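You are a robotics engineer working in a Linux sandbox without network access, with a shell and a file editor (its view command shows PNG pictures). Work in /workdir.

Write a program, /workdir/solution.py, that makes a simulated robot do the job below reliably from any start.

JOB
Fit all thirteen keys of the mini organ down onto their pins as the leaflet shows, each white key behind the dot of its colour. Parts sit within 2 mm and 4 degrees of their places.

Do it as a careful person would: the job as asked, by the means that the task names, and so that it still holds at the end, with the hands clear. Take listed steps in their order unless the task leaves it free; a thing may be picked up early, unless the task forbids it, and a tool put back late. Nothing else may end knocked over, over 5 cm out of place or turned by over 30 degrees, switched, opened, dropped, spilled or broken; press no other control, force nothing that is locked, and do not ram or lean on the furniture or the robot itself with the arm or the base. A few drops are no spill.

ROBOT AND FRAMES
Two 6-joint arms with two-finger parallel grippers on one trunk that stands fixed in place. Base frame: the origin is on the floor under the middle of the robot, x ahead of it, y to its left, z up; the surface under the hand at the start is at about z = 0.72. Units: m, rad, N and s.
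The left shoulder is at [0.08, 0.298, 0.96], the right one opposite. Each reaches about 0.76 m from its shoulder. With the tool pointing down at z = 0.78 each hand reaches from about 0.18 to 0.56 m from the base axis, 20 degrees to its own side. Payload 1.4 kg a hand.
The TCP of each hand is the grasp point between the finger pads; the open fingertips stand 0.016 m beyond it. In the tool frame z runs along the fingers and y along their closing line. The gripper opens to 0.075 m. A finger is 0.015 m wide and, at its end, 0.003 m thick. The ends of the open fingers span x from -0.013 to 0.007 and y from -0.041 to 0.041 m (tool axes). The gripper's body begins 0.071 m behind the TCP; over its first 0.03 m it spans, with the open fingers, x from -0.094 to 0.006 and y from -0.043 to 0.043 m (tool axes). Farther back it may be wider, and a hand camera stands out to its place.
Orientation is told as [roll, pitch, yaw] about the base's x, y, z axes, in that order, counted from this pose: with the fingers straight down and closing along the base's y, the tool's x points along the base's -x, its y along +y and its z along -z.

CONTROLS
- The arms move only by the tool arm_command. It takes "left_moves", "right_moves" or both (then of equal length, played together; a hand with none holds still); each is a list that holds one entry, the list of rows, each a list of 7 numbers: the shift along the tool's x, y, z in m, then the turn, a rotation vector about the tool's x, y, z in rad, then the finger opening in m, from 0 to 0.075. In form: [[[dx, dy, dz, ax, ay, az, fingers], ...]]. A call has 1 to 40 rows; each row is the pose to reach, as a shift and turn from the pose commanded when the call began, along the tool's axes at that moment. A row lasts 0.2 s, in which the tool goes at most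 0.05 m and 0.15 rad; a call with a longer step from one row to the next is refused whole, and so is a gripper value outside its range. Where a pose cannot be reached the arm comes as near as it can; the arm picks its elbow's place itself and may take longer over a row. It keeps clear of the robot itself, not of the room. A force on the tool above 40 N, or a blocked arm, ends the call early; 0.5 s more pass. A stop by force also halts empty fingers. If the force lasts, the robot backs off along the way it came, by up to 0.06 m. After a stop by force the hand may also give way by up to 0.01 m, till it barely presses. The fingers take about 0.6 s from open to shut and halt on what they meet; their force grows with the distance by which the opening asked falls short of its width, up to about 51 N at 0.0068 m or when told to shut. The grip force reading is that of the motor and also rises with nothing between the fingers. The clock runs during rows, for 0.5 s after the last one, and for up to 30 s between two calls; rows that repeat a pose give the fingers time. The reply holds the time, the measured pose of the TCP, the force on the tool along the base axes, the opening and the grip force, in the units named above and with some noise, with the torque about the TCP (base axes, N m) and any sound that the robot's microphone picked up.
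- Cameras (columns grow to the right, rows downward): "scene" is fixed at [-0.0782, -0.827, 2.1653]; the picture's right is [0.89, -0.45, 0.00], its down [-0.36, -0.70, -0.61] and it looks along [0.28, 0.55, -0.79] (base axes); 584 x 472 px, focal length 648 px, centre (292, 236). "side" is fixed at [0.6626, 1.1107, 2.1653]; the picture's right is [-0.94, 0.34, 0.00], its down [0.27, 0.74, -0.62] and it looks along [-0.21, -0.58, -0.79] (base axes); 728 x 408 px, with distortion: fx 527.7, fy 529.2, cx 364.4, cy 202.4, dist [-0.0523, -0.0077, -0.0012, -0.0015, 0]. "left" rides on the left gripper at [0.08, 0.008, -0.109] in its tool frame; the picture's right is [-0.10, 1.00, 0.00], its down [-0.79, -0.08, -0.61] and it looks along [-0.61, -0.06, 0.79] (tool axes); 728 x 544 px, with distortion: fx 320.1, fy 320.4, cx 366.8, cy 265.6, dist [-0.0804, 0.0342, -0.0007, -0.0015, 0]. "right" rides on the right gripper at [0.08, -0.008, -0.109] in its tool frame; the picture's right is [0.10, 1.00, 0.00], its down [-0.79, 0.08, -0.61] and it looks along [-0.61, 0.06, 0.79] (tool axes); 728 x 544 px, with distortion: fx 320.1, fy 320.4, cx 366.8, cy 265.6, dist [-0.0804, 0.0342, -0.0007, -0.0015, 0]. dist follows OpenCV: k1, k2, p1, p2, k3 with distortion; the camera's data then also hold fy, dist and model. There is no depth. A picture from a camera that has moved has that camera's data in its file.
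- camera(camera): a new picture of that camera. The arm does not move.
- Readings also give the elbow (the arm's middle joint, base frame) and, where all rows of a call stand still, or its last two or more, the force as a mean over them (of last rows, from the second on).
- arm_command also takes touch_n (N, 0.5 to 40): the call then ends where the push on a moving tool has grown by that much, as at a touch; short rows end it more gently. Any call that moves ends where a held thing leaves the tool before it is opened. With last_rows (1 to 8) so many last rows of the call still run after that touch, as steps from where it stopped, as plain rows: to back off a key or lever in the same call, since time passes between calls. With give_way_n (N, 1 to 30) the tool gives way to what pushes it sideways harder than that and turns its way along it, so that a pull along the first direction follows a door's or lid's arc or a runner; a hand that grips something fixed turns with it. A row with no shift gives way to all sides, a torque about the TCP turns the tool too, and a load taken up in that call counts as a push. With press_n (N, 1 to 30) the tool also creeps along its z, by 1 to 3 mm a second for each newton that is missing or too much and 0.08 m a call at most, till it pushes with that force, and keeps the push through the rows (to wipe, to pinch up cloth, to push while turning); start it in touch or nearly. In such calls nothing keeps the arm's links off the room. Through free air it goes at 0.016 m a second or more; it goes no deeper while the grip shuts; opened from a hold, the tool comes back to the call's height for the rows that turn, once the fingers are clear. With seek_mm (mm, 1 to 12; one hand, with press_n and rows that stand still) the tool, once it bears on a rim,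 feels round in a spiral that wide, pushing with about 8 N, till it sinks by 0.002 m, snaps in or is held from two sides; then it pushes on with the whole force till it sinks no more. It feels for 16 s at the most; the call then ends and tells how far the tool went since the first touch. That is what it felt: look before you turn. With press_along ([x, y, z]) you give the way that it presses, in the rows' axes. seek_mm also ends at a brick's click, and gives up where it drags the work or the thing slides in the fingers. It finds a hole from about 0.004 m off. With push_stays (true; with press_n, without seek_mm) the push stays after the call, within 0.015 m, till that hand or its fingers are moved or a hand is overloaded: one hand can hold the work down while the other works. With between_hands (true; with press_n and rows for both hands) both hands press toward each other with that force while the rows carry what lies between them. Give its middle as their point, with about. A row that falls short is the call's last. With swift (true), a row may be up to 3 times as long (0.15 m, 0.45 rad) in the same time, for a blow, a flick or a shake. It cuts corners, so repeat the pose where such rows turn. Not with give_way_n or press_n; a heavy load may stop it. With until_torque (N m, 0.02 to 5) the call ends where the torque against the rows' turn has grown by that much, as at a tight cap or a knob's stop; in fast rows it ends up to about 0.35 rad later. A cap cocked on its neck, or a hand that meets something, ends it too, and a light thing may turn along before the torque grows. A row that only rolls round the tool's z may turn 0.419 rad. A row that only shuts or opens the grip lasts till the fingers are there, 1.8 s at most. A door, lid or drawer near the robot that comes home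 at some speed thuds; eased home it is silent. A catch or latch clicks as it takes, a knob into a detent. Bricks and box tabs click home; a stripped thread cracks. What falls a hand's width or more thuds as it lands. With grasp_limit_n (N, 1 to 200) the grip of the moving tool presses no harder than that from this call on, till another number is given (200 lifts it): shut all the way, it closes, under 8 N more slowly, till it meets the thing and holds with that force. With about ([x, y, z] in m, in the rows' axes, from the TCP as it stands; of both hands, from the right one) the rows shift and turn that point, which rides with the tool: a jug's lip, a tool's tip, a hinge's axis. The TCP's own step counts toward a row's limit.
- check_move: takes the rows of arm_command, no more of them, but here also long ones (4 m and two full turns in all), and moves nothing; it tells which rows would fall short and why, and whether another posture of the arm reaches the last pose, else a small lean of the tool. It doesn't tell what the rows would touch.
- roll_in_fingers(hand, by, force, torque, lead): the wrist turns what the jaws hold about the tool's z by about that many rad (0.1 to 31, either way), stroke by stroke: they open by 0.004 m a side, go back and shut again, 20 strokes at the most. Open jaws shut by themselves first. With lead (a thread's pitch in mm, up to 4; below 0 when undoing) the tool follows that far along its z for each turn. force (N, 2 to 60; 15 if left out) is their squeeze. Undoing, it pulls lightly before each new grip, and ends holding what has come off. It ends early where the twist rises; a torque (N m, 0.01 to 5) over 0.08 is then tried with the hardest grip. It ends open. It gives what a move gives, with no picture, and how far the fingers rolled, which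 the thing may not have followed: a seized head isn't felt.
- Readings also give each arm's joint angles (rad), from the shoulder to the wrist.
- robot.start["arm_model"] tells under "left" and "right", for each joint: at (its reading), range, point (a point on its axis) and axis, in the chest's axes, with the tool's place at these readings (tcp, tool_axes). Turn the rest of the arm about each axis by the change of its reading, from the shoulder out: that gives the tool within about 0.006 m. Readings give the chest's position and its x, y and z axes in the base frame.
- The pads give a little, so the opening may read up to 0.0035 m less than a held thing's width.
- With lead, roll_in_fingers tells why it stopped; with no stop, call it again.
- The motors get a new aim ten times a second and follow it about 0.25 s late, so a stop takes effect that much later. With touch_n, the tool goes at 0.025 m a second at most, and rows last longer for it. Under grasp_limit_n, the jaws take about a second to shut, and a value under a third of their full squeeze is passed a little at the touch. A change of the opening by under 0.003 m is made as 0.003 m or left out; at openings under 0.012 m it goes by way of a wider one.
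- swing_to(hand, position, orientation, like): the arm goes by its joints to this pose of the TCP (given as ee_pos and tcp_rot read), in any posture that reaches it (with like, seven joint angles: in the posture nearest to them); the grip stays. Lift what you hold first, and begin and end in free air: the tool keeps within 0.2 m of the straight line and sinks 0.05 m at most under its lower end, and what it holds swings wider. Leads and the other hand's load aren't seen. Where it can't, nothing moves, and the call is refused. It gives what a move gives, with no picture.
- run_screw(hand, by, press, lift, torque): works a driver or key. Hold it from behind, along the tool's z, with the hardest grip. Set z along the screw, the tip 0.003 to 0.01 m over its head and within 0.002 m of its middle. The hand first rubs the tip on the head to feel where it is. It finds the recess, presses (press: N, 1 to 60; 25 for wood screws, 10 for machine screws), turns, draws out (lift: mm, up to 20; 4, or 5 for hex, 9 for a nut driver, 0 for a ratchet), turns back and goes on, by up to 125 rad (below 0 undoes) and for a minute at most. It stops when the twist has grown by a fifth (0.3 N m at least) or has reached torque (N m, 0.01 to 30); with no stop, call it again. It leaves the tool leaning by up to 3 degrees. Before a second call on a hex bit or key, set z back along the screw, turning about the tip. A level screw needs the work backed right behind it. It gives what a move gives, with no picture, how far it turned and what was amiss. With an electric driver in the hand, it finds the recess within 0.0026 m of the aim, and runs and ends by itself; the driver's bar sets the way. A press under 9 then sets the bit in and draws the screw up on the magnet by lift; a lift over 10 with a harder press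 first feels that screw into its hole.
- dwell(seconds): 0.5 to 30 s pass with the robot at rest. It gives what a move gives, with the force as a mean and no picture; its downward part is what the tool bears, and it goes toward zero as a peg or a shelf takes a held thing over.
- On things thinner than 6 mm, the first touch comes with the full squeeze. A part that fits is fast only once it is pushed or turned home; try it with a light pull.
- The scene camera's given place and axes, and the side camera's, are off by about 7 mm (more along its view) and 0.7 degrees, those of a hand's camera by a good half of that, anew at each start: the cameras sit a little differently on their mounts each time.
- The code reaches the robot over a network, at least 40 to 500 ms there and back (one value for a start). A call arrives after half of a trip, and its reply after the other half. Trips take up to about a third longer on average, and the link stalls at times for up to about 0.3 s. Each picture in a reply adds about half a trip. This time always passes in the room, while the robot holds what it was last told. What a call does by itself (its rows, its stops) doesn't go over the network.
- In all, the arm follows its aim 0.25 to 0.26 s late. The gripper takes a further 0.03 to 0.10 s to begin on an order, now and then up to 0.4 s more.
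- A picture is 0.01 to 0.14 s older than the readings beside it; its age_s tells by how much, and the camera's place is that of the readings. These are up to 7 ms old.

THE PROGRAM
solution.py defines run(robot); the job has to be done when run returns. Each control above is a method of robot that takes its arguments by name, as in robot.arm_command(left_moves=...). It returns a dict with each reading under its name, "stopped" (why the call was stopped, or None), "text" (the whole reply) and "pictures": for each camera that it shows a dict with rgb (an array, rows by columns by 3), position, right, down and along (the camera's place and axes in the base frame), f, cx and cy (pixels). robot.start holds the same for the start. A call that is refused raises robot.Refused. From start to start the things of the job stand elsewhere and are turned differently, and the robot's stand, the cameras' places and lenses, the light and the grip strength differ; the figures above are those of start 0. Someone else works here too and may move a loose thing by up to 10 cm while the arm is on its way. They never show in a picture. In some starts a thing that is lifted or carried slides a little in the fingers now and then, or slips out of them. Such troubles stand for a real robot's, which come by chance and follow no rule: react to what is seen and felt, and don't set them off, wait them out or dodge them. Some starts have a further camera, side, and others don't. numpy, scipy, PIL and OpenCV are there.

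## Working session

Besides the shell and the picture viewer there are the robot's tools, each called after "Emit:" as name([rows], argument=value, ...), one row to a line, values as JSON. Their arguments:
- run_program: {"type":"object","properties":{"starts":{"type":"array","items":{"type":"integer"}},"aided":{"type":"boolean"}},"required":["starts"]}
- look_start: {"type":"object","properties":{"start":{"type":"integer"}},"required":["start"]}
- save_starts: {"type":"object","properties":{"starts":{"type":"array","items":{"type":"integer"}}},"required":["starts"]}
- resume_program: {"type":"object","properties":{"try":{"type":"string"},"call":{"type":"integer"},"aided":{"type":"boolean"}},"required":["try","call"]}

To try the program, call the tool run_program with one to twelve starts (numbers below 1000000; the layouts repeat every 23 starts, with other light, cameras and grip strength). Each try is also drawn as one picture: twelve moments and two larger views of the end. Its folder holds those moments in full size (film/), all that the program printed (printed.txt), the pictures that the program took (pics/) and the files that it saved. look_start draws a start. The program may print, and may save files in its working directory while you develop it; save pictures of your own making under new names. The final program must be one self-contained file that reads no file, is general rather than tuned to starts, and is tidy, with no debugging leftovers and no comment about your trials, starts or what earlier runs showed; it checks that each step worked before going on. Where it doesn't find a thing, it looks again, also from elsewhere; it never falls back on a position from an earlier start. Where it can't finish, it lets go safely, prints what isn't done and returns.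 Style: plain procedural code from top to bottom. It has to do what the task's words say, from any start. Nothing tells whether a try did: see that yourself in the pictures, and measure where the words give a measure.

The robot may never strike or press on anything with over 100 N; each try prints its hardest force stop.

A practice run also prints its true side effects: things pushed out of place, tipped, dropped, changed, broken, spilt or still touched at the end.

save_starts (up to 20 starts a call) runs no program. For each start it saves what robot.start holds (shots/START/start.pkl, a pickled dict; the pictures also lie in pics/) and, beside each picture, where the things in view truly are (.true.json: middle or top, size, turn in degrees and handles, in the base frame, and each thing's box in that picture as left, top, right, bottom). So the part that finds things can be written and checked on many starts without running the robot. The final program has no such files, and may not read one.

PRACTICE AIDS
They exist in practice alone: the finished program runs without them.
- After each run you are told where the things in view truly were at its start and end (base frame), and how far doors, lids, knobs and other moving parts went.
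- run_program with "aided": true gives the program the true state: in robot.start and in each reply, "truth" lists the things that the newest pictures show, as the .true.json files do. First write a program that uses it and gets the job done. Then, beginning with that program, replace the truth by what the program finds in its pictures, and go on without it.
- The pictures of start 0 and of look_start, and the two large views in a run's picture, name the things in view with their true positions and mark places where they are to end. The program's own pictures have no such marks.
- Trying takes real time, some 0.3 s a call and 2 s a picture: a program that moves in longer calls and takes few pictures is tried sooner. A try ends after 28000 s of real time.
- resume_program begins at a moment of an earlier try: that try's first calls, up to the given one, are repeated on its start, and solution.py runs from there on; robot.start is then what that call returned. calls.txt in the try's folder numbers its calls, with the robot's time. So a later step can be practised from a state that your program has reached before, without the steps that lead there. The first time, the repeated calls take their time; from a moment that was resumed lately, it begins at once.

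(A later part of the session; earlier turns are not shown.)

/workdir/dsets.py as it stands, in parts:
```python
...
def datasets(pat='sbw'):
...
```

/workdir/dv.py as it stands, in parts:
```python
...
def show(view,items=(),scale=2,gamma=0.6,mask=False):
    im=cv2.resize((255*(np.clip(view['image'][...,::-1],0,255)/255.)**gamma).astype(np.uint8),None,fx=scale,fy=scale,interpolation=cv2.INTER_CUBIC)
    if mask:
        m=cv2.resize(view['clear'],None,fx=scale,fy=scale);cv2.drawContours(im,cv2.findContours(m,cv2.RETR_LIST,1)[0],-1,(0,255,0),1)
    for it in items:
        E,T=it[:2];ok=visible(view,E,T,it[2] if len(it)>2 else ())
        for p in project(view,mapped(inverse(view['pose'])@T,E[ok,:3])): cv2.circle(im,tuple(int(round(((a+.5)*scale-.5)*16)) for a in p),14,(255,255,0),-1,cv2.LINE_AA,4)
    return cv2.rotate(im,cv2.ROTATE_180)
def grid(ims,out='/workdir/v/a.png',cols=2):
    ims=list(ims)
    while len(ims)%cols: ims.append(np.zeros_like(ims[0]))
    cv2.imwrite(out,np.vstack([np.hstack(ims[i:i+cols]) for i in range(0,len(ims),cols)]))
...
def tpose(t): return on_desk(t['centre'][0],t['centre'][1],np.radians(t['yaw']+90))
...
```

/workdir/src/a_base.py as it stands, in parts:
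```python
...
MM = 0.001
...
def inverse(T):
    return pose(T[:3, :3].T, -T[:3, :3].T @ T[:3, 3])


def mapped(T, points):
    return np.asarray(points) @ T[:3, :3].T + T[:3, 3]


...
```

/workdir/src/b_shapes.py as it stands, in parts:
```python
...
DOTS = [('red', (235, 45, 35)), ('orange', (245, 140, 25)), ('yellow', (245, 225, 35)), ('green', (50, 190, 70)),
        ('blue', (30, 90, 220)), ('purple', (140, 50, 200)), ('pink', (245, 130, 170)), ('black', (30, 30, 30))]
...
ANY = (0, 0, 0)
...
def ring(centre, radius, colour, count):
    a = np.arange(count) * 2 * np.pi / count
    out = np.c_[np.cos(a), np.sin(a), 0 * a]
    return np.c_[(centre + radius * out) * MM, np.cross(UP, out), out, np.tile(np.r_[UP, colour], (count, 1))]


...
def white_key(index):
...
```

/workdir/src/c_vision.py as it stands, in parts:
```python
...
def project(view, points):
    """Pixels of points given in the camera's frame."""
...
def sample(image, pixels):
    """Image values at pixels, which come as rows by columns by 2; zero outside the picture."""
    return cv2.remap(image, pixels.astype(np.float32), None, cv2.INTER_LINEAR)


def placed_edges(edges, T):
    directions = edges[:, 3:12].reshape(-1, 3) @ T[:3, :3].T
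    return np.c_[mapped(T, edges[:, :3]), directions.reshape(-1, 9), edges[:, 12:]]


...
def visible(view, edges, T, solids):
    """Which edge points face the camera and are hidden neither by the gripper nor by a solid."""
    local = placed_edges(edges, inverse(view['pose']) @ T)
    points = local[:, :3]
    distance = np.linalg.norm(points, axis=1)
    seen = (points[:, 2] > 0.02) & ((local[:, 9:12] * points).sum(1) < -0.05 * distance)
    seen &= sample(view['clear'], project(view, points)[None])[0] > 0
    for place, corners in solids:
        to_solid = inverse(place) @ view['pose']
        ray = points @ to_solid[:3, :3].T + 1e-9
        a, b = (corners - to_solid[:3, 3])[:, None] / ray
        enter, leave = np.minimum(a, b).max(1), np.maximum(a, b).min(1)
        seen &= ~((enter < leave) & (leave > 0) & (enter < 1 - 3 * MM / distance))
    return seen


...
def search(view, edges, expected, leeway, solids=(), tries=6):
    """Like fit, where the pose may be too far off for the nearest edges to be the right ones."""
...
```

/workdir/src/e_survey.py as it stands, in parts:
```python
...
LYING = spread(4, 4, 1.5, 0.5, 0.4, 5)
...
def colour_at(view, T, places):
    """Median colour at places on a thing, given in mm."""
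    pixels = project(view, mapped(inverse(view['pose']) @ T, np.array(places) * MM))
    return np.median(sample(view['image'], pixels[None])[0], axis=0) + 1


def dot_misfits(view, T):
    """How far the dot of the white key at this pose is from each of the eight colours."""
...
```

```bash
cd /workdir && cat src/d_calib.py src/e_survey.py
```

```text
# ---------------------------------------------------------------- calibration

ERROR_SIZE = np.r_[spread(30, 30, 5, 0.3, 0.3, 4), np.full(6, 2.5 * DEG), spread(5, 5, 5, 0.6, 0.6, 0.6)]
# Distance, pitch, yaw and roll of the looks at the frame, for the left hand.
CALIBRATION_LOOKS = [(0.20, 0.0, 0.0, 0.0), (0.11, 0.2, 0.0, 0.0), (0.12, -0.1, -0.8, 0.0), (0.22, -0.1, -0.5, -0.5),
                     (0.12, -0.2, 0.6, -0.3), (0.12, -0.55, 0.0, 0.0), (0.18, -0.5, 0.3, -0.6), (0.09, 0.0, 0.0, 0.0)]


def viewpoint(hand, target, distance, pitch=0.0, yaw=0.0, roll=0.0):
    """A pose from which the fingers point at a place, leaning as much more as the reach calls for."""
    for lean in np.arange(pitch, -1.0, -0.1):
        goal = tool_pose(target, lean, yaw, roll) @ shift(z=-distance)
        if reachable(hand, goal):
            return goal
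    return None


def fingertip_pixel(darker, guess):
    """End of the finger that points upward near a pixel."""
    u, v = int(guess[0]) - 40, int(guess[1]) - 40
    patch = darker[v:v + 100, u:u + 80]
    count, labels, stats, _ = cv2.connectedComponentsWithStats((patch > 0.45).astype(np.uint8))
    if count < 2:
        return None
    finger = 1 + stats[1:, cv2.CC_STAT_AREA].argmax()
    row = v + stats[finger, cv2.CC_STAT_TOP]
    column = u + int(np.nonzero(labels[row - v] == finger)[0].mean())
    end = darker[row - 3:row + 6, column - 9:column + 10]
    end = np.where(end > 0.15, end, 0)
    return column + end[3:7].sum(0) @ np.arange(-9, 10) / end[3:7].sum(), row + 5.5 - end.max(1).sum() / end.max()


def find_fingertips(hand):
    """Place the fingertips in the camera's frame, by what opening them hides of a bright background."""
    nominal = hand['tip']
    for pitch, yaw in ((-1.1, 0.0), (-1.1, -0.4), (-1.1, 0.4), (-0.7, 0.0), (-1.4, 0.0)):
        travel(hand, tool_pose([0.42, hand['side'] * 0.25, 1.15], pitch, yaw), opening=0.0)
        set_fingers(hand, 0.0)
        shut = look(hand)['image'].mean(2)
        set_fingers(hand, 0.075)
        view = look(hand)
        darker = np.clip(1 - view['image'].mean(2) / np.maximum(shut, 1), 0, 1)
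        half = nominal[:3, 1] * (hand['gap'] / 2 + 1.65 * MM)
        pixels = [fingertip_pixel(darker, project(view, nominal[:3, 3] + s * half)) for s in (1, -1)]
        if None in pixels:
            continue
        across = [np.eye(3) - np.outer(ray, ray) for ray in rays(view, pixels)]
        middle, miss = np.linalg.lstsq(np.vstack(across), np.r_[-across[0] @ half, across[1] @ half], rcond=None)[:2]
        if miss.sum() < (1.2 * MM) ** 2 and np.linalg.norm(middle - nominal[:3, 3]) < 16 * MM:
            hand['tip'] = pose(nominal[:3, :3], middle) @ shift(z=1.3 * MM)
            return
    raise Trouble(f'the {hand["name"]} camera does not show its fingertips')


def desk_poses(xs, ys, yaws):
    x, y, yaw = (a.ravel() for a in np.meshgrid(xs, ys, yaws, indexing='ij'))
    poses = np.tile(np.eye(4), (len(x), 1, 1))
    poses[:, 0, 0] = poses[:, 1, 1] = np.cos(yaw)
    poses[:, 1, 0], poses[:, 0, 1] = np.sin(yaw), -np.sin(yaw)
    poses[:, 0, 3], poses[:, 1, 3], poses[:, 2, 3] = x, y, DESK
    return poses


def peaks(poses, scores, apart, count):
    """The best poses that lie at least so far apart."""
    chosen, scores = [], scores.copy()
    while len(chosen) < count and scores.max(initial=0) > 0:
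        chosen.append(poses[scores.argmax()])
        scores[np.linalg.norm(poses[:, :3, 3] - chosen[-1][:3, 3], axis=1) < apart] = 0
    return chosen


def levelled(T):
    return on_desk(T[0, 3], T[1, 3], yaw_of(T))


def is_frame(result):
    return result['support'] > 0.6 and result['count'] > 140


def discover_frame(hand, frame):
    """Look over the desk until the frame shows; gives the view and the fit."""
    for x, y, pitch in ((0.36, 0.12, -0.2), (0.42, 0.0, -0.4), (0.28, 0.05, 0.0), (0.40, 0.28, -0.2)):
        travel(hand, tool_pose([x, hand['side'] * y, 0.95], pitch), opening=0.0)
        view = look(hand)
        poses = desk_poses(np.arange(0.3, 0.75, 0.006), np.arange(-0.3, 0.35, 0.012), np.arange(-32, 33, 8) * DEG)
        starts = peaks(poses, rate(view, frame['edges'][::4], poses, 6 * MM), 0.03, 6)
        fits = [search(view, frame['edges'], T, spread(12, 18, 10, 3, 3, 3), tries=10) for T in starts]
        best = max(fits, key=lambda result: result['count'] * result['support'], default=None)
        if best and is_frame(best):
            return view, best
    raise Trouble(f'the {hand["name"]} camera does not find the key frame')


def note_sight(hand, frame, sights, view, result):
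    """Add one sight of the frame and work out the arm's errors anew from all of them."""
    noise = np.linalg.inv(result['firmness'] + np.eye(6)) + np.diag(spread(0.6, 0.6, 0.6, 0.15, 0.15, 0.15) ** 2)
    sights.append((view['q'], inverse(result['pose']) @ view['pose'], np.linalg.cholesky(np.linalg.inv(noise)).T))

    def misfit(scaled):
        rows = [weight @ untwist(seen @ inverse(camera_pose(hand, q, scaled * ERROR_SIZE)) @ frame['pose'])
                for q, seen, weight in sights]
        return np.r_[np.ravel(rows), scaled]

    hand['error'] = least_squares(misfit, hand['error'] / ERROR_SIZE, loss='soft_l1', f_scale=2).x * ERROR_SIZE


def calibrate(hand, frame):
    """Look at the frame from several sides to learn how the arm's readings differ from the truth."""
    find_fingertips(hand)
    view, result = discover_frame(hand, frame)
    first = frame['pose'] is None
    if first:
        frame['pose'] = levelled(result['pose'])
    sights = []
    note_sight(hand, frame, sights, view, result)
    for distance, pitch, yaw, roll in CALIBRATION_LOOKS:
        target = mapped(frame['pose'], [-0.03, 0, 0.02])
        goal = viewpoint(hand, target, distance, pitch, yaw * hand['side'], roll * hand['side'])
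        if goal is None:
            continue
        travel(hand, goal, height=0.1)
        view = look(hand)
        result = search(view, frame['edges'], frame['pose'], spread(8, 8, 6, 2, 2, 2), tries=12)
        if is_frame(result):
            note_sight(hand, frame, sights, view, result)
    if len(sights) < 4:
        raise Trouble(f'the {hand["name"]} camera saw too little of the key frame')
    if first:
        centred = levelled(inverse(twist(hand['error'][:6])) @ frame['pose'])
        hand['error'][:6] = untwist(centred @ inverse(frame['pose']) @ twist(hand['error'][:6]))
        frame['pose'] = centred
    park(hand)


# ---------------------------------------------------------------- finding the keys

LYING = spread(4, 4, 1.5, 0.5, 0.4, 5)


def others(things, key):
    return [thing for thing in things if thing is not key]


def colour_at(view, T, places):
    """Median colour at places on a thing, given in mm."""
    pixels = project(view, mapped(inverse(view['pose']) @ T, np.array(places) * MM))
    return np.median(sample(view['image'], pixels[None])[0], axis=0) + 1


def dot_misfits(view, T):
    """How far the dot of the white key at this pose is from each of the eight colours."""
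    def shade(colour):
        return colour / max(max(colour), 0.6)

    dot = colour_at(view, T, ring([-51.4, 0, 21], 5.8, ANY, 12)[:, :3] / MM)
    white = colour_at(view, T, [(x, y, 21) for x in (-63, -40) for y in (-7, 7)])
    return np.array([np.linalg.norm(shade(dot / white) - shade(np.array(colour) / 245)) for _, colour in DOTS])


def open_desk(view, frame, spacing, yaws):
    """Poses on the desk around the frame that the camera is near to and has in its picture."""
    x, y = frame['pose'][:2, 3]
    poses = desk_poses(np.arange(x - 0.38, x + 0.3, spacing), np.arange(y - 0.5, y + 0.5, spacing), [0.0])
    points = mapped(inverse(view['pose']), poses[:, :3, 3] + [0, 0, 0.02])
    keep = (np.linalg.norm(points, axis=1) < 0.45) & (points[:, 2] > 0.05)
    keep &= np.abs(mapped(inverse(frame['pose']), poses[:, :3, 3])).max(1) > 0.105
    keep &= sample(view["clear"], project(view, points)[None])[0] > 0
    return (poses[keep, None] @ desk_poses([0.0], [0.0], yaws) @ shift(z=-DESK)).reshape(-1, 4, 4)


def spot_white_keys(view, frame):
    """Sightings of white keys: score, index and pose."""
    shapes = [white_key(index) for index in range(8)]
    head = shapes[1]['edges'][shapes[1]['edges'][:, 0] < -19 * MM]
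    to_head = shift(-45 * MM)
    poses = open_desk(view, frame, 4 * MM, np.arange(0, 360, 12) * DEG)
    scores = rate(view, placed_edges(head[::3], inverse(to_head)), poses, 3.5 * MM)
    sightings = []
    for T in peaks(poses, scores, 0.015, 24):
        result = search(view, head, T @ inverse(to_head), LYING, tries=1)
        if result['support'] < 0.6:
            continue
        misfits = dot_misfits(view, result['pose'])
        fits = [search(view, shapes[index]['edges'], levelled(result['pose']), LYING / [2, 2, 1, 1, 1, 2], tries=1)
                for index in np.argsort(misfits)[:2]]
        for index, result in zip(np.argsort(misfits), fits):
            if result['support'] > 0.7 and result['count'] > 55 and misfits[index] < 0.5:
                sightings.append((result['support'] - misfits[index], index, result['pose']))
    return sightings
```

```bash
cd /workdir && cat src/f_work.py devhook.py e4.py e1.py dv.py dsets.py t12.py mk.sh
```

```text
# ---------------------------------------------------------------- handling keys

PAD_WIDTH = 14 * MM
CARRY_HEIGHT = 0.09


def grip_for(key, pitch, backwards=False):
    """Pose of the fingertips, in the key's frame, that holds it by the top of its sides."""
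    x, depth = (-4 * MM, 8 * MM) if key['sharp'] else (-11 * MM, 5.5 * MM)
    return tool_pose([x + PAD_WIDTH * backwards, key['middle'], key['height'] - depth], pitch, np.pi * backwards)


def others(things, key):
    return [thing for thing in things if thing is not key]


def is_key(result):
    return result['support'] > 0.55 and result['count'] > 30


def settle(hand, goal, tolerance, step=3 * MM, tries=5):
    """Repeat a move until the readings show that the arm is there."""
    for _ in range(tries):
        move(hand, goal, step)
        if np.all(np.abs(tip_pose(hand)[:3, 3] - goal[:3, 3]) < tolerance):
            return True
    return False


def resight(hand, key, things, leeway):
    result = search(look(hand), key['edges'], key['pose'], leeway, solids_of(others(things, key)))
    log('resight', key['name'], '%.2f %d' % (result['support'], result['count']), mmdeg(inverse(key['pose']) @ result['pose']))
    if not is_key(result):
        raise Trouble(f'the {key["name"]} is not where it was')
    key['pose'] = result['pose']


def watch_held(hand, key, view):
    """Measure how the key sits in the fingers."""
    expected = view['pose'] @ hand['tip'] @ inverse(hand['grip'])
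    result = search(view, key['edges'], expected, spread(2, 0.7, 1.5, 0.7, 2, 0.7), tries=2)
    log('held', '%.2f %d' % (result['support'], result['count']), mmdeg(inverse(expected) @ result['pose']))
    key['pose'] = result['pose']
    hand['grip'] = inverse(result['pose']) @ view['pose'] @ hand['tip']
    return result


def watch_frame(view, frame, things, leeway):
    seated = [key for key in others(things, frame) if key['seated']]
    edges = np.vstack([frame['edges']] + [placed_edges(key['edges'], key['seat']) for key in seated])
    result = search(view, edges, frame['pose'], leeway, solids_of(others(things, frame)), tries=2)
    log('frame', '%.2f %d' % (result['support'], result['count']), mmdeg(inverse(frame['pose']) @ result['pose']))
    frame['pose'] = result['pose']
    for key in seated:
        key['pose'] = frame['pose'] @ key['seat']
    return result


def pick(hand, key, grip, things):
    opening = key['width'] + (10 * MM if key['sharp'] else 16 * MM)
    depth = key['height'] - grip[2, 3]
    travel(hand, shift(z=0.055) @ key['pose'] @ grip, opening=opening)
    resight(hand, key, things, spread(5, 5, 2, 0.4, 0.4, 4))
    move(hand, shift(z=depth + 10 * MM) @ key['pose'] @ grip, step=0.01)
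    resight(hand, key, things, spread(2, 2, 1, 0.2, 0.2, 1.5))
    settle(hand, shift(z=depth + 3 * MM) @ key['pose'] @ grip, [2 * MM, 1.2 * MM, 2 * MM])
    settle(hand, key['pose'] @ grip, [2 * MM, 1.5 * MM, 0.7 * MM])
    log('at grip', mmdeg(inverse(key['pose']) @ tip_pose(hand) @ inverse(grip)))
    set_fingers(hand, 0.0)
    log('shut', rd(hand))
    hand['key'], hand['grip'] = key, grip
    watch_held(hand, key, look(hand))
    raise_to(hand, CARRY_HEIGHT)


def lower_onto_pins(hand, key, frame, things):
    """Lower the held key by small steps, steering by the camera, until both pins are well inside it."""
    travel(hand, frame['pose'] @ shift(z=38 * MM) @ key['seat'] @ hand['grip'], height=CARRY_HEIGHT)
    lean, stuck, last_height, asked = 0.0, 0, None, 0.0
    for _ in range(45):
        view = look(hand)
        watch_held(hand, key, view)
        watch_frame(view, frame, things, spread(2, 2.5, 1.5, 0.3, 0.3, 0.4))
        offset = inverse(frame['pose'] @ key['seat']) @ key['pose']
        holes = mapped(offset, key['pins']) - key['pins']
        height, aside = holes[:, 2].mean(), np.abs(holes[:, :2] - [-0.7 * MM, 0]).max()
        if last_height is not None:
            lean = max(0.0, lean + asked - (last_height - height))
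        log('    key at', mmdeg(offset), 'lean %.1f' % (lean * 1e3), rd(hand))
        if holes[:, 2].max() < 10 * MM:
            return
        stuck = stuck + 1 if lean > 3 * MM else 0
        if stuck > 4:
            asked, stuck = -(lean + 7 * MM), 0
        elif height > 28 * MM:
            asked = height - 25 * MM
        elif height > 21.5 * MM and aside > 1.5 * MM and lean < 2 * MM:
            asked = 0.5 * MM
        else:
            asked = np.clip(5 * MM - lean, 0, 3 * MM)
        last_height = height
        move(hand, frame['pose'] @ shift(-0.7 * MM, 0, height - asked) @ key['seat'] @ hand['grip'], step=1.5 * MM)
    raise Trouble(f'the {key["name"]} does not go onto its pins')


# ======== development hooks
import pickle,sys,time,traceback,glob,json
np.set_printoptions(precision=2,suppress=True,linewidth=200)
LOG=open('log.txt','w',buffering=1);DEV=dict(n=0,t0=time.time(),truth=None,clock=0)
def log(*a): print('[%d]'%DEV['n'],*a,file=LOG)
def mmdeg(T): return untwist(T)/[MM,MM,MM,DEG,DEG,DEG]
def tpose(t): return on_desk(t['centre'][0],t['centre'][1],np.radians(t['yaw']+90))
def all_truth(s):
    th={}
    for f in glob.glob(f'/workdir/shots/{s%23}/pics/000_*.true.json'):
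        for t in json.load(open(f))['things']:
            if 'size' in t: th[(t['name'],tuple(t['centre']))]=t
    return list(th.values())
def layout():
    import os;return int(os.environ.get('START',0))
_look=look
def look(hand):
    DEV['n']+=1;v=_look(hand)
    pickle.dump(dict(view={k:a for k,a in v.items() if k not in('image','clear')},hand={k:a for k,a in hand.items() if k not in('robot',)},
        things=[{k:a for k,a in t.items() if k not in('edges',)} for t in DEV.get('things',[])],rgb=cv2.imencode('.png',DEV['rgb'])[1],truth=DEV['truth']),open('v%03d.pkl'%DEV['n'],'wb'))
    return v
class Spy:
    def __init__(s,r): s.r=r;s.start=r.start;s.Refused=r.Refused;DEV['calls']=0
    def camera(s,camera):
        o=s.r.camera(camera=camera);DEV['rgb']=o['pictures'][camera]['rgb'];DEV['truth']=o.get('truth');DEV['calls']+=1;return o
    def __getattr__(s,k):
        def f(**kw):
            o=getattr(s.r,k)(**kw);DEV['last']=o;DEV['calls']+=1
            if 'sound' in o or 'hear' in o['text'] or 'click' in o['text'] or 'thud' in o['text']: log('TEXT',[l for l in o['text'].split('\n') if 'sound' in l or 'hear' in l or 'click' in l or 'thud' in l])
            if o.get('stopped'): log('STOP',o['stopped'])
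            return o
        return f
def restore(robot,d):
    hs,fp=pickle.load(open(d+'/state.pkl','rb'))
    for h in hs: h['robot']=robot;note_reading(h,robot.start)
    frame=key_frame();frame['pose']=fp;s=int(d.split('start')[1])
    th=all_truth(s);ft=[t for t in th if t['name']=='key frame'];X=fp@inverse(tpose(ft[0]) if ft else on_desk(.572,.05,0))
    keys=[white_key(i) for i in range(8)]
    for k in keys: k['pose']=X@tpose([t for t in th if t['name']==k['name']][0])
    for t in sorted([t for t in th if t['name']=='sharp key'],key=lambda t:-t['centre'][1]):
        k=sharp_key();k['pose']=X@tpose(t);keys.append(k)
    DEV['things']=[frame]+keys
    return hs,frame,keys
def rd(h):
    L=DEV['last'];n=h['name'];return 'F %s gap %.1f'%(L[n+'_contact_force'],h['gap']*1e3)
def run(robot):
    robot=Spy(robot);hands,frame,keys=restore(robot,'/workdir/runs/010_start1');things=[frame]+keys
    for i,key in enumerate(keys[:4]):
        log('=====',key['name'])
        plan=[(h,grip_for(key,p)) for p in np.arange(0,-.8,-.05) for h in hands if all(reachable(h,shift(z=dz)@T@grip_for(key,p)) for T in (key['pose'],frame['pose']@key['seat']) for dz in (0,.07))]
        h,grip=plan[0];log(h['name'],tool_angles(grip))
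        if i and h is not last: park(last)
        last=h
        pick(h,key,grip,things)
        lower_onto_pins(h,key,frame,things)
        move(h,shift(z=-4*MM)@tip_pose(h),step=.002)
        set_fingers(h,key['width']+6*MM);h['key']=None
        def see(tag):
            v=look(h);watch_frame(v,frame,things,spread(2,2.5,1.5,.3,.3,.4));E=frame['pose']@key['seat']
            r=search(v,key['edges'],E,spread(1.5,1,3,1,1,1),solids_of(others(things,key)),tries=2);key['pose']=r['pose']
            log(tag,'%.2f %d'%(r['support'],r['count']),mmdeg(inverse(E)@r['pose']),[ (t['centre'],t['foot_top_z']) for t in (DEV['truth'] or []) if t['name']==key['name']])
        top=frame['pose']@key['seat']@tool_pose([-2*MM,key['middle'],key['height']],tool_angles(grip)[1])
        move(h,shift(z=.03)@top,step=.01);see('released')
        set_fingers(h,0.0)
        settle(h,shift(z=.008)@frame['pose']@key['seat']@tool_pose([-2*MM,key['middle'],key['height']],tool_angles(grip)[1]),1.5*MM)
        for k in range(7):
            R=h['reading'][:3,:3].T;send(h,[[*map(float,R@[0,0,-.0025*j]),0,0,0,0.0] for j in (1,2)])
            log('   press',mmdeg(inverse(frame['pose']@key['seat'])@tip_pose(h))[:3],rd(h))
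        raise_to(h,.075);see('pressed');key['seated']=True
    log('calls',DEV['calls'],time.time()-DEV['t0'])
def run(robot):
    robot=Spy(robot)
    import os;log(os.getcwd())
    hands=[make_hand(robot,n) for n in ('left','right')];frame=key_frame();DEV['things']=[frame]
    _ns=globals()['note_sight']
    def ns(hand,frame,sights,view,result):
        log(hand['name'],'%.2f %d'%(result['support'],result['count']),mmdeg(inverse(frame['pose'])@result['pose']));_ns(hand,frame,sights,view,result)
    globals()['note_sight']=ns
    for h in hands: park(h)
    for h in hands:
        calibrate(h,frame);log(h['name'],'err',h['error']/np.r_[[MM]*3,[DEG]*9,[MM]*3,[DEG]*3],'tip',mmdeg(h['mount']@h['tip'])[:3],'frame',frame['pose'][:3,3]*1e3,yaw_of(frame['pose'])/DEG,time.time()-DEV['t0'])
    pickle.dump(([{k:a for k,a in h.items() if k!='robot'} for h in hands],frame['pose']),open('state.pkl','wb'))
    for h in hands:
        s=h['side'];fx,fy=frame['pose'][:2,3]
        for x,y,d,p in ((-.15,.24,.2,.1),(0.02,.24,.2,0),(-.19,.06,.15,.1),(-.19,.14,.15,.1)):
            g=viewpoint(h,[fx+x,fy+s*y,DESK],d,p)
            if g is not None: travel(h,g,opening=0.0);look(h)
        park(h)
    log('calls',DEV['calls'],time.time()-DEV['t0'])
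# offline helpers: loads the source parts into this namespace
import glob,pickle,json,sys
for f in sorted(glob.glob('/workdir/src/[a-y]_*.py')): exec(compile(open(f).read(),f,'exec'))
np.set_printoptions(precision=2,suppress=True,linewidth=200)
class FakeRobot:
    def __init__(s,st): s.start=st
def old_view(hand,f):
    d=pickle.load(open(f,'rb'));p=d['r']['pictures'][hand['name']];note_reading(hand,d['last'])
    hand['reading']=given_camera_pose(p)@inverse(hand['mount']);hand['q']=solve_joints(hand,hand['reading'],hand['q'],-.1)[0]
    return make_view(hand,p)
def show(view,items=(),scale=2,gamma=0.6,mask=False):
    im=cv2.resize((255*(np.clip(view['image'][...,::-1],0,255)/255.)**gamma).astype(np.uint8),None,fx=scale,fy=scale,interpolation=cv2.INTER_CUBIC)
    if mask:
        m=cv2.resize(view['clear'],None,fx=scale,fy=scale);cv2.drawContours(im,cv2.findContours(m,cv2.RETR_LIST,1)[0],-1,(0,255,0),1)
    for it in items:
        E,T=it[:2];ok=visible(view,E,T,it[2] if len(it)>2 else ())
        for p in project(view,mapped(inverse(view['pose'])@T,E[ok,:3])): cv2.circle(im,tuple(int(round(((a+.5)*scale-.5)*16)) for a in p),14,(255,255,0),-1,cv2.LINE_AA,4)
    return cv2.rotate(im,cv2.ROTATE_180)
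def grid(ims,out='/workdir/v/a.png',cols=2):
    ims=list(ims)
    while len(ims)%cols: ims.append(np.zeros_like(ims[0]))
    cv2.imwrite(out,np.vstack([np.hstack(ims[i:i+cols]) for i in range(0,len(ims),cols)]))
def all_truth(s):
    th={}
    for f in glob.glob(f'/workdir/shots/{s%23}/pics/000_*.true.json'):
        for t in json.load(open(f))['things']:
            if 'size' in t: th[(t['name'],tuple(t['centre']))]=t
    return list(th.values())
def tpose(t): return on_desk(t['centre'][0],t['centre'][1],np.radians(t['yaw']+90))
def mmdeg(T): return untwist(T)/[MM,MM,MM,DEG,DEG,DEG]
def load(run,n):
    d=pickle.load(open(glob.glob(f'/workdir/runs/{run:03d}_*/v{n:03d}.pkl' if isinstance(run,int) else f'/workdir/runs/{run}/v{n:03d}.pkl')[0],'rb'))
    h=d['hand'];K=d['view']['lens'];rgb=cv2.imdecode(d['rgb'],1)
    v=make_view(h,dict(rgb=rgb,f=K[0,0],fy=K[1,1],cx=K[0,2]+.5,cy=K[1,2]+.5,dist=d['view']['distortion']))
    th=[]
    for t in d['things']:
        m=key_frame() if t['name']=='key frame' else sharp_key() if t['name']=='sharp key' else white_key([x[0] for x in DOTS].index(t['name'][:-8]))
        th.append({**t,'edges':m['edges'],'boxes':m['boxes']})
    return v,h,th,d
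from dv import *
def datasets(pat='sbw'):
    Gb,res,OB=pickle.load(open('bundle.pkl','rb'))
    for s in (2,4,9,12):
        st=pickle.load(open(f'runs/006_start{s}/start.pkl','rb'));F=key_frame();th=all_truth(s);F['pose']=tpose([t for t in th if t['name']=='key frame'][0])
        for h in ('left','right'):
            hand=make_hand(FakeRobot(st),h)
            for f in sorted(glob.glob(f'runs/006_start{s}/{h}_[{pat}]*.pkl')):
                if f in res:
                    v=old_view(hand,f);v['pose']=res[f];yield f[14:-4],v,F,th,np.eye(4)
    for s in (1,6):
        th=all_truth(s)
        for n in range(23,31):
            v,h,things,d=load(f'010_start{s}',n);F=things[0];yield f'{s}/{n}',v,F,th,F['pose']@inverse(tpose([t for t in th if t['name']=='key frame'][0]))
from dsets import *
import time
for name,v,F,th,X in datasets('sw'):
    t=time.time();o=''
    for sc,i,T in spot_white_keys(v,F):
        tr=[t_ for t_ in th if t_['name']==DOTS[i][0]+'-dot key'][0];e=mmdeg(inverse(X@tpose(tr))@T);ok=np.abs(e[:2]).max()<8 and abs(e[5])<3
        o+=' %s%s%.2f'%('' if ok else '!!',DOTS[i][0][:3],sc)
    print(name,'%.1fs'%(time.time()-t),o)
#!/bin/bash
cd /workdir; cat src/[a-z]_*.py devhook.py "$@" > solution.py
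```

```bash
cd /workdir && python3 - <<'E'
import re
s=open('src/e_survey.py').read()
s=s.replace('''    keep &= sample(view["clear"], project(view, points)[None])[0] > 0
''','''    keep &= in_picture(view, points)
''')
open('src/e_survey.py','w').write(s)
s=open('src/c_vision.py').read()
s=s.replace('''def placed_edges(edges, T):''','''def in_picture(view, points):
    """Which points, given in the camera's frame, the picture shows free of the gripper."""
    u, v = np.clip(project(view, points).round(), 0, np.array(view['clear'].shape[::-1]) - 1).astype(int).T
    return (points[:, 2] > 0.02) & (view['clear'][v, u] > 0)


def placed_edges(edges, T):''')
s=s.replace('''    seen = (points[:, 2] > 0.02) & ((local[:, 9:12] * points).sum(1) < -0.05 * distance)
    seen &= sample(view['clear'], project(view, points)[None])[0] > 0
''','''    seen = in_picture(view, points) & ((local[:, 9:12] * points).sum(1) < -0.05 * distance)
''')
open('src/c_vision.py','w').write(s)
E
timeout 560 python3 t12.py
```

```text
2/left_s0 1.1s  bla0.52 !!ora0.41 red0.67 bla0.53
2/left_s1 1.0s  pur0.77 !!pin0.45 yel0.78 !!ora0.23 red0.82
2/left_s2 1.0s  blu0.74 !!pur0.45 !!pin0.27
2/left_w0 1.0s  bla0.60 red0.82
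2/left_w1 1.0s  pur0.87 !!pin0.28 yel0.80
2/right_s0 0.9s  blu0.50 !!pur0.40 gre0.68 blu0.50 !!pur0.41
2/right_s1 0.8s  blu0.60
2/right_s2 1.1s  blu0.66 !!pur0.41 gre0.77 blu0.66 !!pur0.41
2/right_w0 1.1s  gre0.79 blu0.78 blu0.78
2/right_w1 1.1s  ora0.80 pin0.79 pin0.79 ora0.80
4/left_s0 1.1s  !!pin0.39 !!ora0.42 !!pin0.38 !!ora0.42
4/left_s1 1.0s  !!pin0.52 pur0.54
4/left_s2 1.1s  !!pin0.38 gre0.64 !!pin0.38
4/left_w0 1.2s  bla0.54 red0.77 bla0.54
4/left_w1 0.9s  pur0.77 yel0.76 pur0.77
4/right_s0 0.8s  gre0.70
4/right_s1 0.9s  blu0.77 !!pur0.51 gre0.74 blu0.77 !!pur0.50
4/right_s2 1.1s  blu0.64 !!pur0.50 gre0.74 blu0.65 !!pur0.50
4/right_w0 1.0s  blu0.85 gre0.83 blu0.86
4/right_w1 1.0s  pin0.89 ora0.78 ora0.78
9/left_s0 1.3s  yel0.55 red0.82 bla0.73
9/left_s1 1.0s  yel0.74 pur0.80 !!pin0.41 pur0.80 !!pin0.40
9/left_s2 1.0s  yel0.63 red0.82 blu0.86 !!pur0.42 pur0.71 !!pin0.51
9/left_w0 1.1s  red0.78 yel0.51 !!pin0.45 !!pin0.23 !!pin0.22
9/left_w1 1.0s  pur0.89 yel0.82
9/right_s0 1.1s  gre0.76 blu0.78 !!pur0.42 pin0.47 pin0.47
9/right_s1 1.0s  ora0.76 !!yel0.45 ora0.77 !!yel0.47 pin0.69
9/right_s2 1.1s  ora0.72 !!yel0.47 gre0.79 blu0.89 !!pur0.35 pin0.62 pin0.62
9/right_w0 1.1s  gre0.85 blu0.84 !!pur0.25
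9/right_w1 1.1s  ora0.88 !!yel0.58 pin0.75 pin0.75
12/left_s0 1.2s  pur0.69 !!pin0.55 bla0.64
12/left_s1 1.0s  yel0.71 !!ora0.24 red0.83 pur0.86 !!pin0.39 red0.84
12/left_s2 1.1s  gre0.74 blu0.89 !!pur0.40 gre0.75
12/left_w0 1.2s  red0.72 red0.72
12/left_w1 1.1s  yel0.61 !!pin0.49 pur0.74
12/right_s0 1.0s  blu0.76 !!pur0.43 gre0.70 blu0.75 !!pur0.43 gre0.70
12/right_s1 0.9s  pin0.40
12/right_s2 1.2s  gre0.74 blu0.87 !!pur0.38 pin0.43
12/right_w0 1.1s  blu0.84 gre0.81
12/right_w1 1.0s  ora0.82 pin0.59
1/23 1.4s  bla0.69 red0.82 yel0.64 bla0.69
1/24 1.1s  pur0.79 !!blu0.34 yel0.92
1/25 1.6s  ora0.70 blu0.74 !!pur0.46 red0.83 yel0.71 bla0.57 pur0.66 !!pin0.45
1/26 1.5s  bla0.68 red0.84 blu0.81 !!pur0.43 pur0.72 !!pin0.45
1/27 1.3s  ora0.85 !!red0.44 blu0.89 !!pur0.38 ora0.85 !!red0.44
1/28 1.2s  ora0.84 pin0.91 !!pur0.28
1/29 1.5s  ora0.86 !!red0.56 yel0.82 !!ora0.37 pin0.83 !!pur0.26 blu0.90 bla0.73
1/30 1.3s  blu0.88 yel0.78 !!ora0.40 pin0.94 gre0.94
6/23 1.2s  yel0.60 red0.74
6/24 1.0s  pur0.87 !!pin0.34 yel0.91 pur0.87 !!pin0.33
6/25 1.4s  blu0.71 !!pur0.43 yel0.57 !!pin0.44 !!ora0.40 !!pin0.49 pur0.59 bla0.58
6/26 1.3s  !!pin0.45 pur0.65 red0.66 bla0.56
6/27 1.3s  blu0.84 !!pur0.36 pin0.70 gre0.83 blu0.84 !!pur0.36 gre0.84
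6/28 1.0s  ora0.89 pin0.80 !!pur0.22
6/29 1.4s  ora0.74 !!yel0.46 blu0.87 !!pur0.34 yel0.64 !!pin0.52 bla0.78 gre0.78 pin0.66
6/30 1.4s  ora0.78 !!yel0.39 blu0.83 !!pur0.25 gre0.81 yel0.59 !!pin0.49 pin0.89 !!pur0.28
```

Emit:
look_start(start=10)

```text
clock: 0.0
left_ee_pos: [0.2635, 0.4589, 0.9898]
left_tcp_rot: [0.017, -0.003, 0.005]
left_contact_force: [0.6, 0.1, 0.4]
left_ft_torque: [0.04, -0.01, -0.01]
left_finger_gap: 0.075
left_grip_force: 0.1
left_joint angles: [-0.565, 0.072, 0.0, 1.71, 1.347, 1.583, -0.56]
left_elbow: [0.0932, 0.3212, 1.223]
right_ee_pos: [0.3484, -0.1861, 0.9432]
right_tcp_rot: [0.002, 0.002, -0.002]
right_contact_force: [-0.7, 0.3, -0.5]
right_ft_torque: [0.06, 0.0, -0.02]
right_finger_gap: 0.075
right_grip_force: 0.1
right_joint angles: [0.328, 0.312, 0.0, 1.609, 1.22, 1.567, 0.33]
right_elbow: [0.156, -0.2669, 1.211]
chest position: [0.0002, 0.0, 0.96]
chest axes: [[1.0, 0.0, 0.0], [0.0, 1.0, 0.0], [0.0, 0.0, 1.0]]
pictures: runs/014_start10/pics/000_scene.png, runs/014_start10/pics/000_right.png, runs/014_start10/pics/000_left.png, runs/014_start10/pics/000_side.png
```

View /workdir/runs/014_start10/pics/000_scene.png

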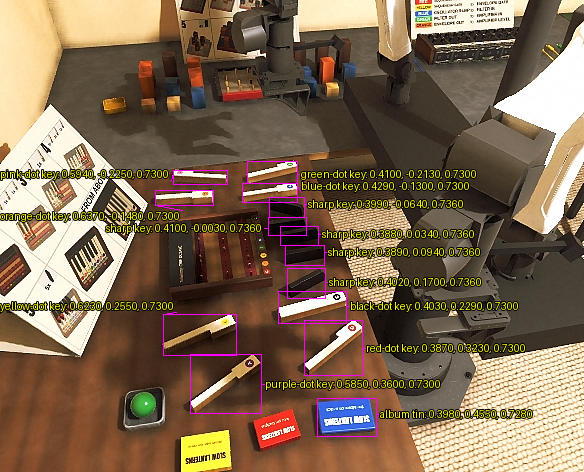

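```bash
cd /workdir && python3 - <<'E'
from dsets import *
ims=[]
for name,v,F,th,X in datasets('sw'):
    if name in('1/25','1/29','6/25','4/left_s0','6/23','9/left_w0'): ims.append(show(v,scale=1,mask=True))
grid(ims,cols=2)
E
```

```text
(no output)
```

View /workdir/v/a.png

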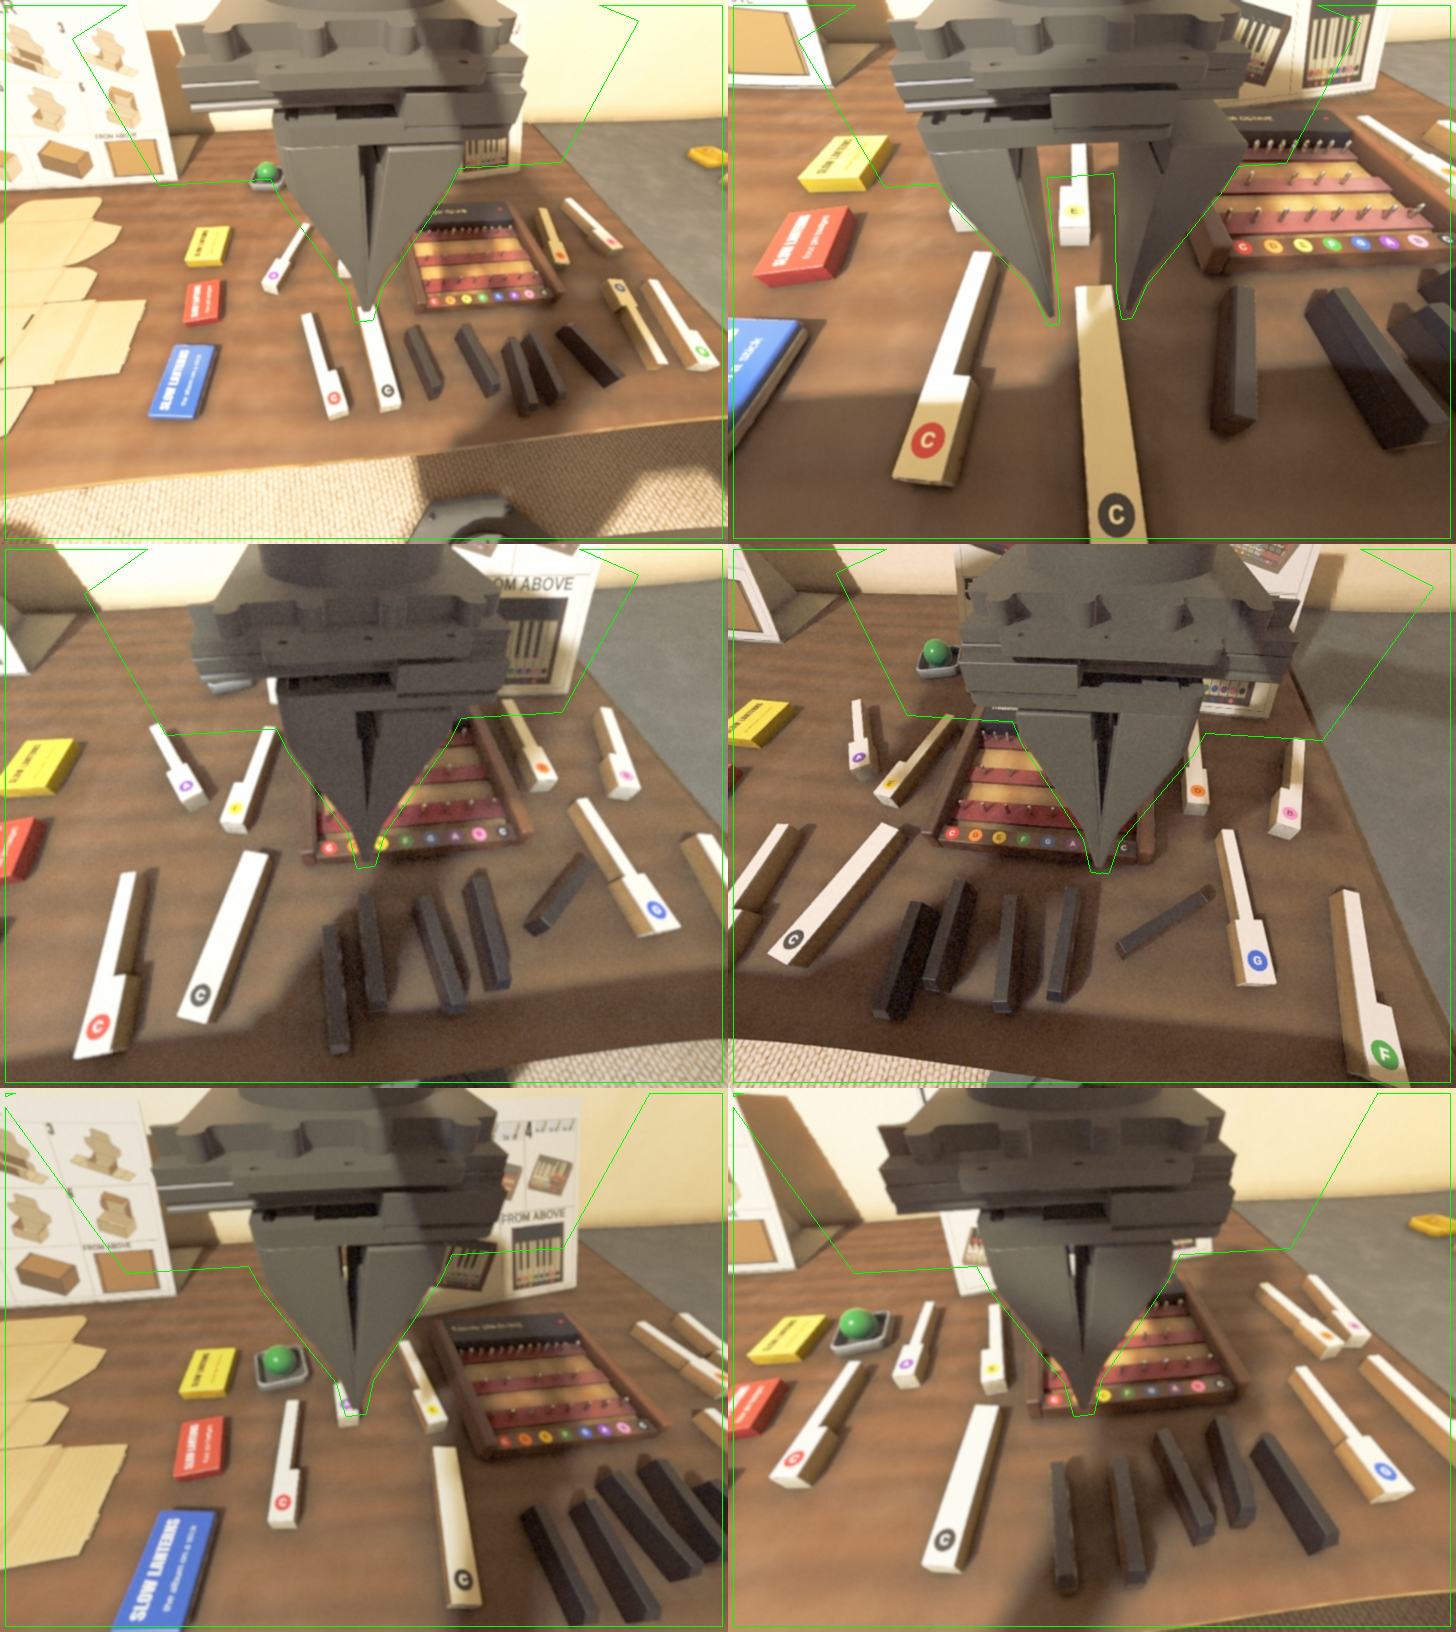

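```bash
cd /workdir && python3 - <<'E'
s=open('src/e_survey.py').read()
a=s.index('def dot_misfits');b=s.index('def open_desk')
s=s[:a]+'''def dot_misfits(view, T):
    """How far the dot of the white key at this pose is from each of the eight colours."""
    dot = colour_at(view, T, ring([-51.4, 0, 21], 5.6, ANY, 12)[:, :3] / MM)
    white = colour_at(view, T, [(x, y, 21) for x in (-63, -40) for y in (-7, 7)])
    colours = np.array([colour for _, colour in DOTS]) / 245
    # Overexposure brightens a dot against its key, and blur makes it paler.
    looks = [pale + (1 - pale) * np.minimum(gain * colours, 1) for gain in (0.9, 1, 1.1, 1.2) for pale in (0, 0.1, 0.2, 0.3, 0.4, 0.5)]
    return np.linalg.norm(looks - dot / white, axis=2).min(0)


'''+s[b:]
open('src/e_survey.py','w').write(s)
E
cat > t13.py <<'E'
from dsets import *
out={}
for name,v,F,th,X in datasets('sw'):
    for i in range(8):
        tr=[t_ for t_ in th if t_['name']==DOTS[i][0]+'-dot key']
        if not tr: continue
        k=white_key(i);T=X@tpose(tr[0]);d=np.linalg.norm(mapped(inverse(v['pose'])@T,[-.05,0,.02]))
        if visible(v,k['edges'][:16],T,()).sum()<16 or d>.45: continue
        r=search(v,k['edges'],T,LYING,tries=2)
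        if r['support']<.7: print(name,i,'lost',r['support']);continue
        dot = colour_at(v, r['pose'], ring([-51.4, 0, 21], 5.6, ANY, 12)[:, :3] / MM)
        white = colour_at(v, r['pose'], [(x, y, 21) for x in (-63, -40) for y in (-7, 7)])
        out.setdefault(i,[]).append((d,dot/white,white,dot_misfits(v,r['pose'])))
for i in range(8):
    print(DOTS[i][0])
    for d,ra,w,m in sorted(out[i],key=lambda a:a[0])[::2]: print('  %.2f'%d,ra,w.astype(int),'%.2f'%m[i],DOTS[np.argsort(m)[int(m.argmin()==i)]][0],'%.2f'%np.sort(m)[int(m.argmin()==i)],'' if m.argmin()==i else '!!')
E
python3 t13.py
```

```text
red
  0.17 [1.   0.35 0.25] [255 255 255] 0.06 orange 0.24 
  0.18 [1.   0.31 0.25] [255 255 255] 0.02 orange 0.27 
  0.28 [0.94 0.38 0.29] [255 255 255] 0.05 orange 0.22 
  0.32 [0.92 0.28 0.25] [237 227 211] 0.05 orange 0.28 
  0.32 [0.94 0.39 0.33] [249 248 239] 0.05 orange 0.23 
  0.36 [0.86 0.25 0.25] [160 118  60] 0.04 orange 0.31 
  0.38 [0.94 0.4  0.36] [254 251 238] 0.05 orange 0.22 
  0.40 [0.89 0.37 0.33] [255 255 255] 0.05 orange 0.24 
  0.44 [0.92 0.43 0.34] [255 255 255] 0.06 orange 0.19 
orange
  0.18 [1.08 0.47 0.25] [228 191 115] 0.18 red 0.15 !!
  0.19 [1.05 0.45 0.24] [214 179  95] 0.18 red 0.13 !!
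  0.28 [0.99 0.55 0.2 ] [255 252 223] 0.07 red 0.22 
  0.32 [1.1  0.47 0.19] [203 175 141] 0.17 red 0.20 
  0.35 [1.08 0.52 0.22] [200 171 134] 0.13 red 0.20 
  0.38 [1.   0.64 0.33] [239 217 169] 0.05 red 0.20 
  0.41 [0.97 0.57 0.33] [253 241 212] 0.09 red 0.15 
  0.45 [0.96 0.63 0.45] [255 225 142] 0.09 red 0.12 
yellow
  0.17 [1.   0.99 0.3 ] [246 240 221] 0.03 orange 0.22 
  0.18 [1.   1.   0.36] [255 255 239] 0.03 orange 0.22 
  0.25 [1.   0.99 0.55] [255 255 251] 0.03 orange 0.15 
  0.30 [1.02 0.9  0.21] [217 191 137] 0.04 orange 0.18 
  0.31 [1.23 1.04 0.41] [187 149  88] 0.23 orange 0.32 
  0.35 [0.99 0.97 0.48] [251 248 226] 0.02 orange 0.15 
  0.38 [1.01 0.99 0.4 ] [221 207 176] 0.02 orange 0.19 
  0.40 [1.01 0.86 0.41] [196 152  80] 0.08 orange 0.08 !!
  0.41 [0.99 0.87 0.27] [215 187 155] 0.07 orange 0.12 
  0.41 [0.99 0.96 0.35] [228 217 195] 0.04 orange 0.18 
  0.42 [0.99 0.97 0.44] [239 235 220] 0.04 orange 0.16 
green
  0.17 [0.42 1.   0.26] [255 255 255] 0.19 yellow 0.51 
  0.21 [0.33 0.83 0.25] [247 240 232] 0.12 black 0.45 
  0.30 [0.29 0.74 0.23] [255 249 228] 0.11 black 0.39 
  0.33 [0.28 0.89 0.31] [174 145 116] 0.06 black 0.49 
  0.37 [0.4  0.88 0.27] [255 255 247] 0.15 black 0.46 
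  0.39 [0.42 0.87 0.33] [255 255 255] 0.12 black 0.41 
  0.40 [0.49 0.95 0.44] [255 255 255] 0.10 black 0.40 
  0.41 [0.44 0.84 0.35] [252 255 243] 0.11 black 0.38 
  0.43 [0.37 0.81 0.28] [237 232 217] 0.12 black 0.40 
  0.45 [0.5  0.86 0.37] [255 255 251] 0.15 black 0.36 
blue
  0.17 [0.29 0.52 1.  ] [255 255 255] 0.02 purple 0.42 
  0.19 [0.3  0.55 1.13] [241 227 206] 0.13 purple 0.49 
  0.27 [0.26 0.41 0.97] [255 252 233] 0.07 purple 0.39 
  0.29 [0.25 0.4  0.96] [252 249 230] 0.07 purple 0.40 
  0.31 [0.27 0.4  0.96] [255 246 224] 0.08 purple 0.38 
  0.36 [0.38 0.48 0.93] [253 247 225] 0.07 purple 0.31 
  0.37 [0.28 0.48 1.2 ] [232 211 177] 0.21 purple 0.51 
  0.38 [0.35 0.53 0.91] [255 255 255] 0.05 purple 0.34 
  0.40 [0.35 0.54 1.13] [232 214 185] 0.13 purple 0.44 
  0.42 [0.31 0.38 0.72] [239 205 118] 0.15 purple 0.28 
  0.43 [0.3  0.46 1.14] [221 203 168] 0.15 purple 0.46 
  0.44 [0.29 0.36 0.81] [219 187 105] 0.10 purple 0.29 
purple
  0.18 [0.83 0.34 0.91] [243 242 236] 0.12 pink 0.32 
  0.19 [0.7  0.3  0.91] [249 245 229] 0.03 blue 0.38 
  0.28 [0.85 0.43 0.89] [255 255 255] 0.12 pink 0.24 
  0.31 [0.46 0.28 0.79] [233 220 201] 0.11 blue 0.26 
  0.36 [0.61 0.42 0.83] [255 254 238] 0.05 blue 0.23 
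  0.38 [0.7  0.48 0.87] [255 255 254] 0.04 blue 0.24 
  0.40 [0.74 0.51 0.86] [252 248 231] 0.03 blue 0.25 
  0.41 [0.87 0.49 0.89] [255 255 254] 0.11 pink 0.21 
  0.45 [0.71 0.4  0.81] [254 249 235] 0.06 pink 0.28 
pink
  0.17 [1.   0.82 0.95] [255 255 234] 0.03 purple 0.26 
  0.19 [1.04 0.45 0.66] [226 200 128] 0.10 red 0.18 
  0.29 [0.99 0.6  0.87] [255 249 219] 0.05 purple 0.19 
  0.34 [1.04 0.5  0.71] [170 130  77] 0.05 red 0.17 
  0.37 [0.97 0.63 0.86] [254 242 215] 0.04 purple 0.18 
  0.38 [0.99 0.71 0.92] [245 232 213] 0.05 purple 0.19 
  0.41 [0.97 0.69 0.87] [253 245 222] 0.03 purple 0.19 
  0.43 [0.98 0.75 0.91] [248 238 221] 0.03 purple 0.20 
black
  0.16 [0.38 0.39 0.6 ] [85 62 33] 0.18 blue 0.27 
  0.18 [0.27 0.26 0.21] [254 255 255] 0.05 green 0.45 
  0.25 [0.3  0.26 0.21] [248 247 234] 0.07 green 0.45 
  0.27 [0.29 0.25 0.21] [252 250 235] 0.07 green 0.46 
  0.31 [0.23 0.22 0.23] [165 132  79] 0.01 green 0.48 
  0.35 [0.22 0.19 0.18] [238 217 175] 0.03 green 0.52 
  0.38 [0.22 0.21 0.23] [140 102  53] 0.02 green 0.49 
  0.39 [0.4  0.34 0.28] [255 255 249] 0.09 green 0.41 
  0.41 [0.42 0.36 0.29] [255 255 254] 0.10 green 0.40 
  0.42 [0.36 0.29 0.23] [236 234 230] 0.09 green 0.44 
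```

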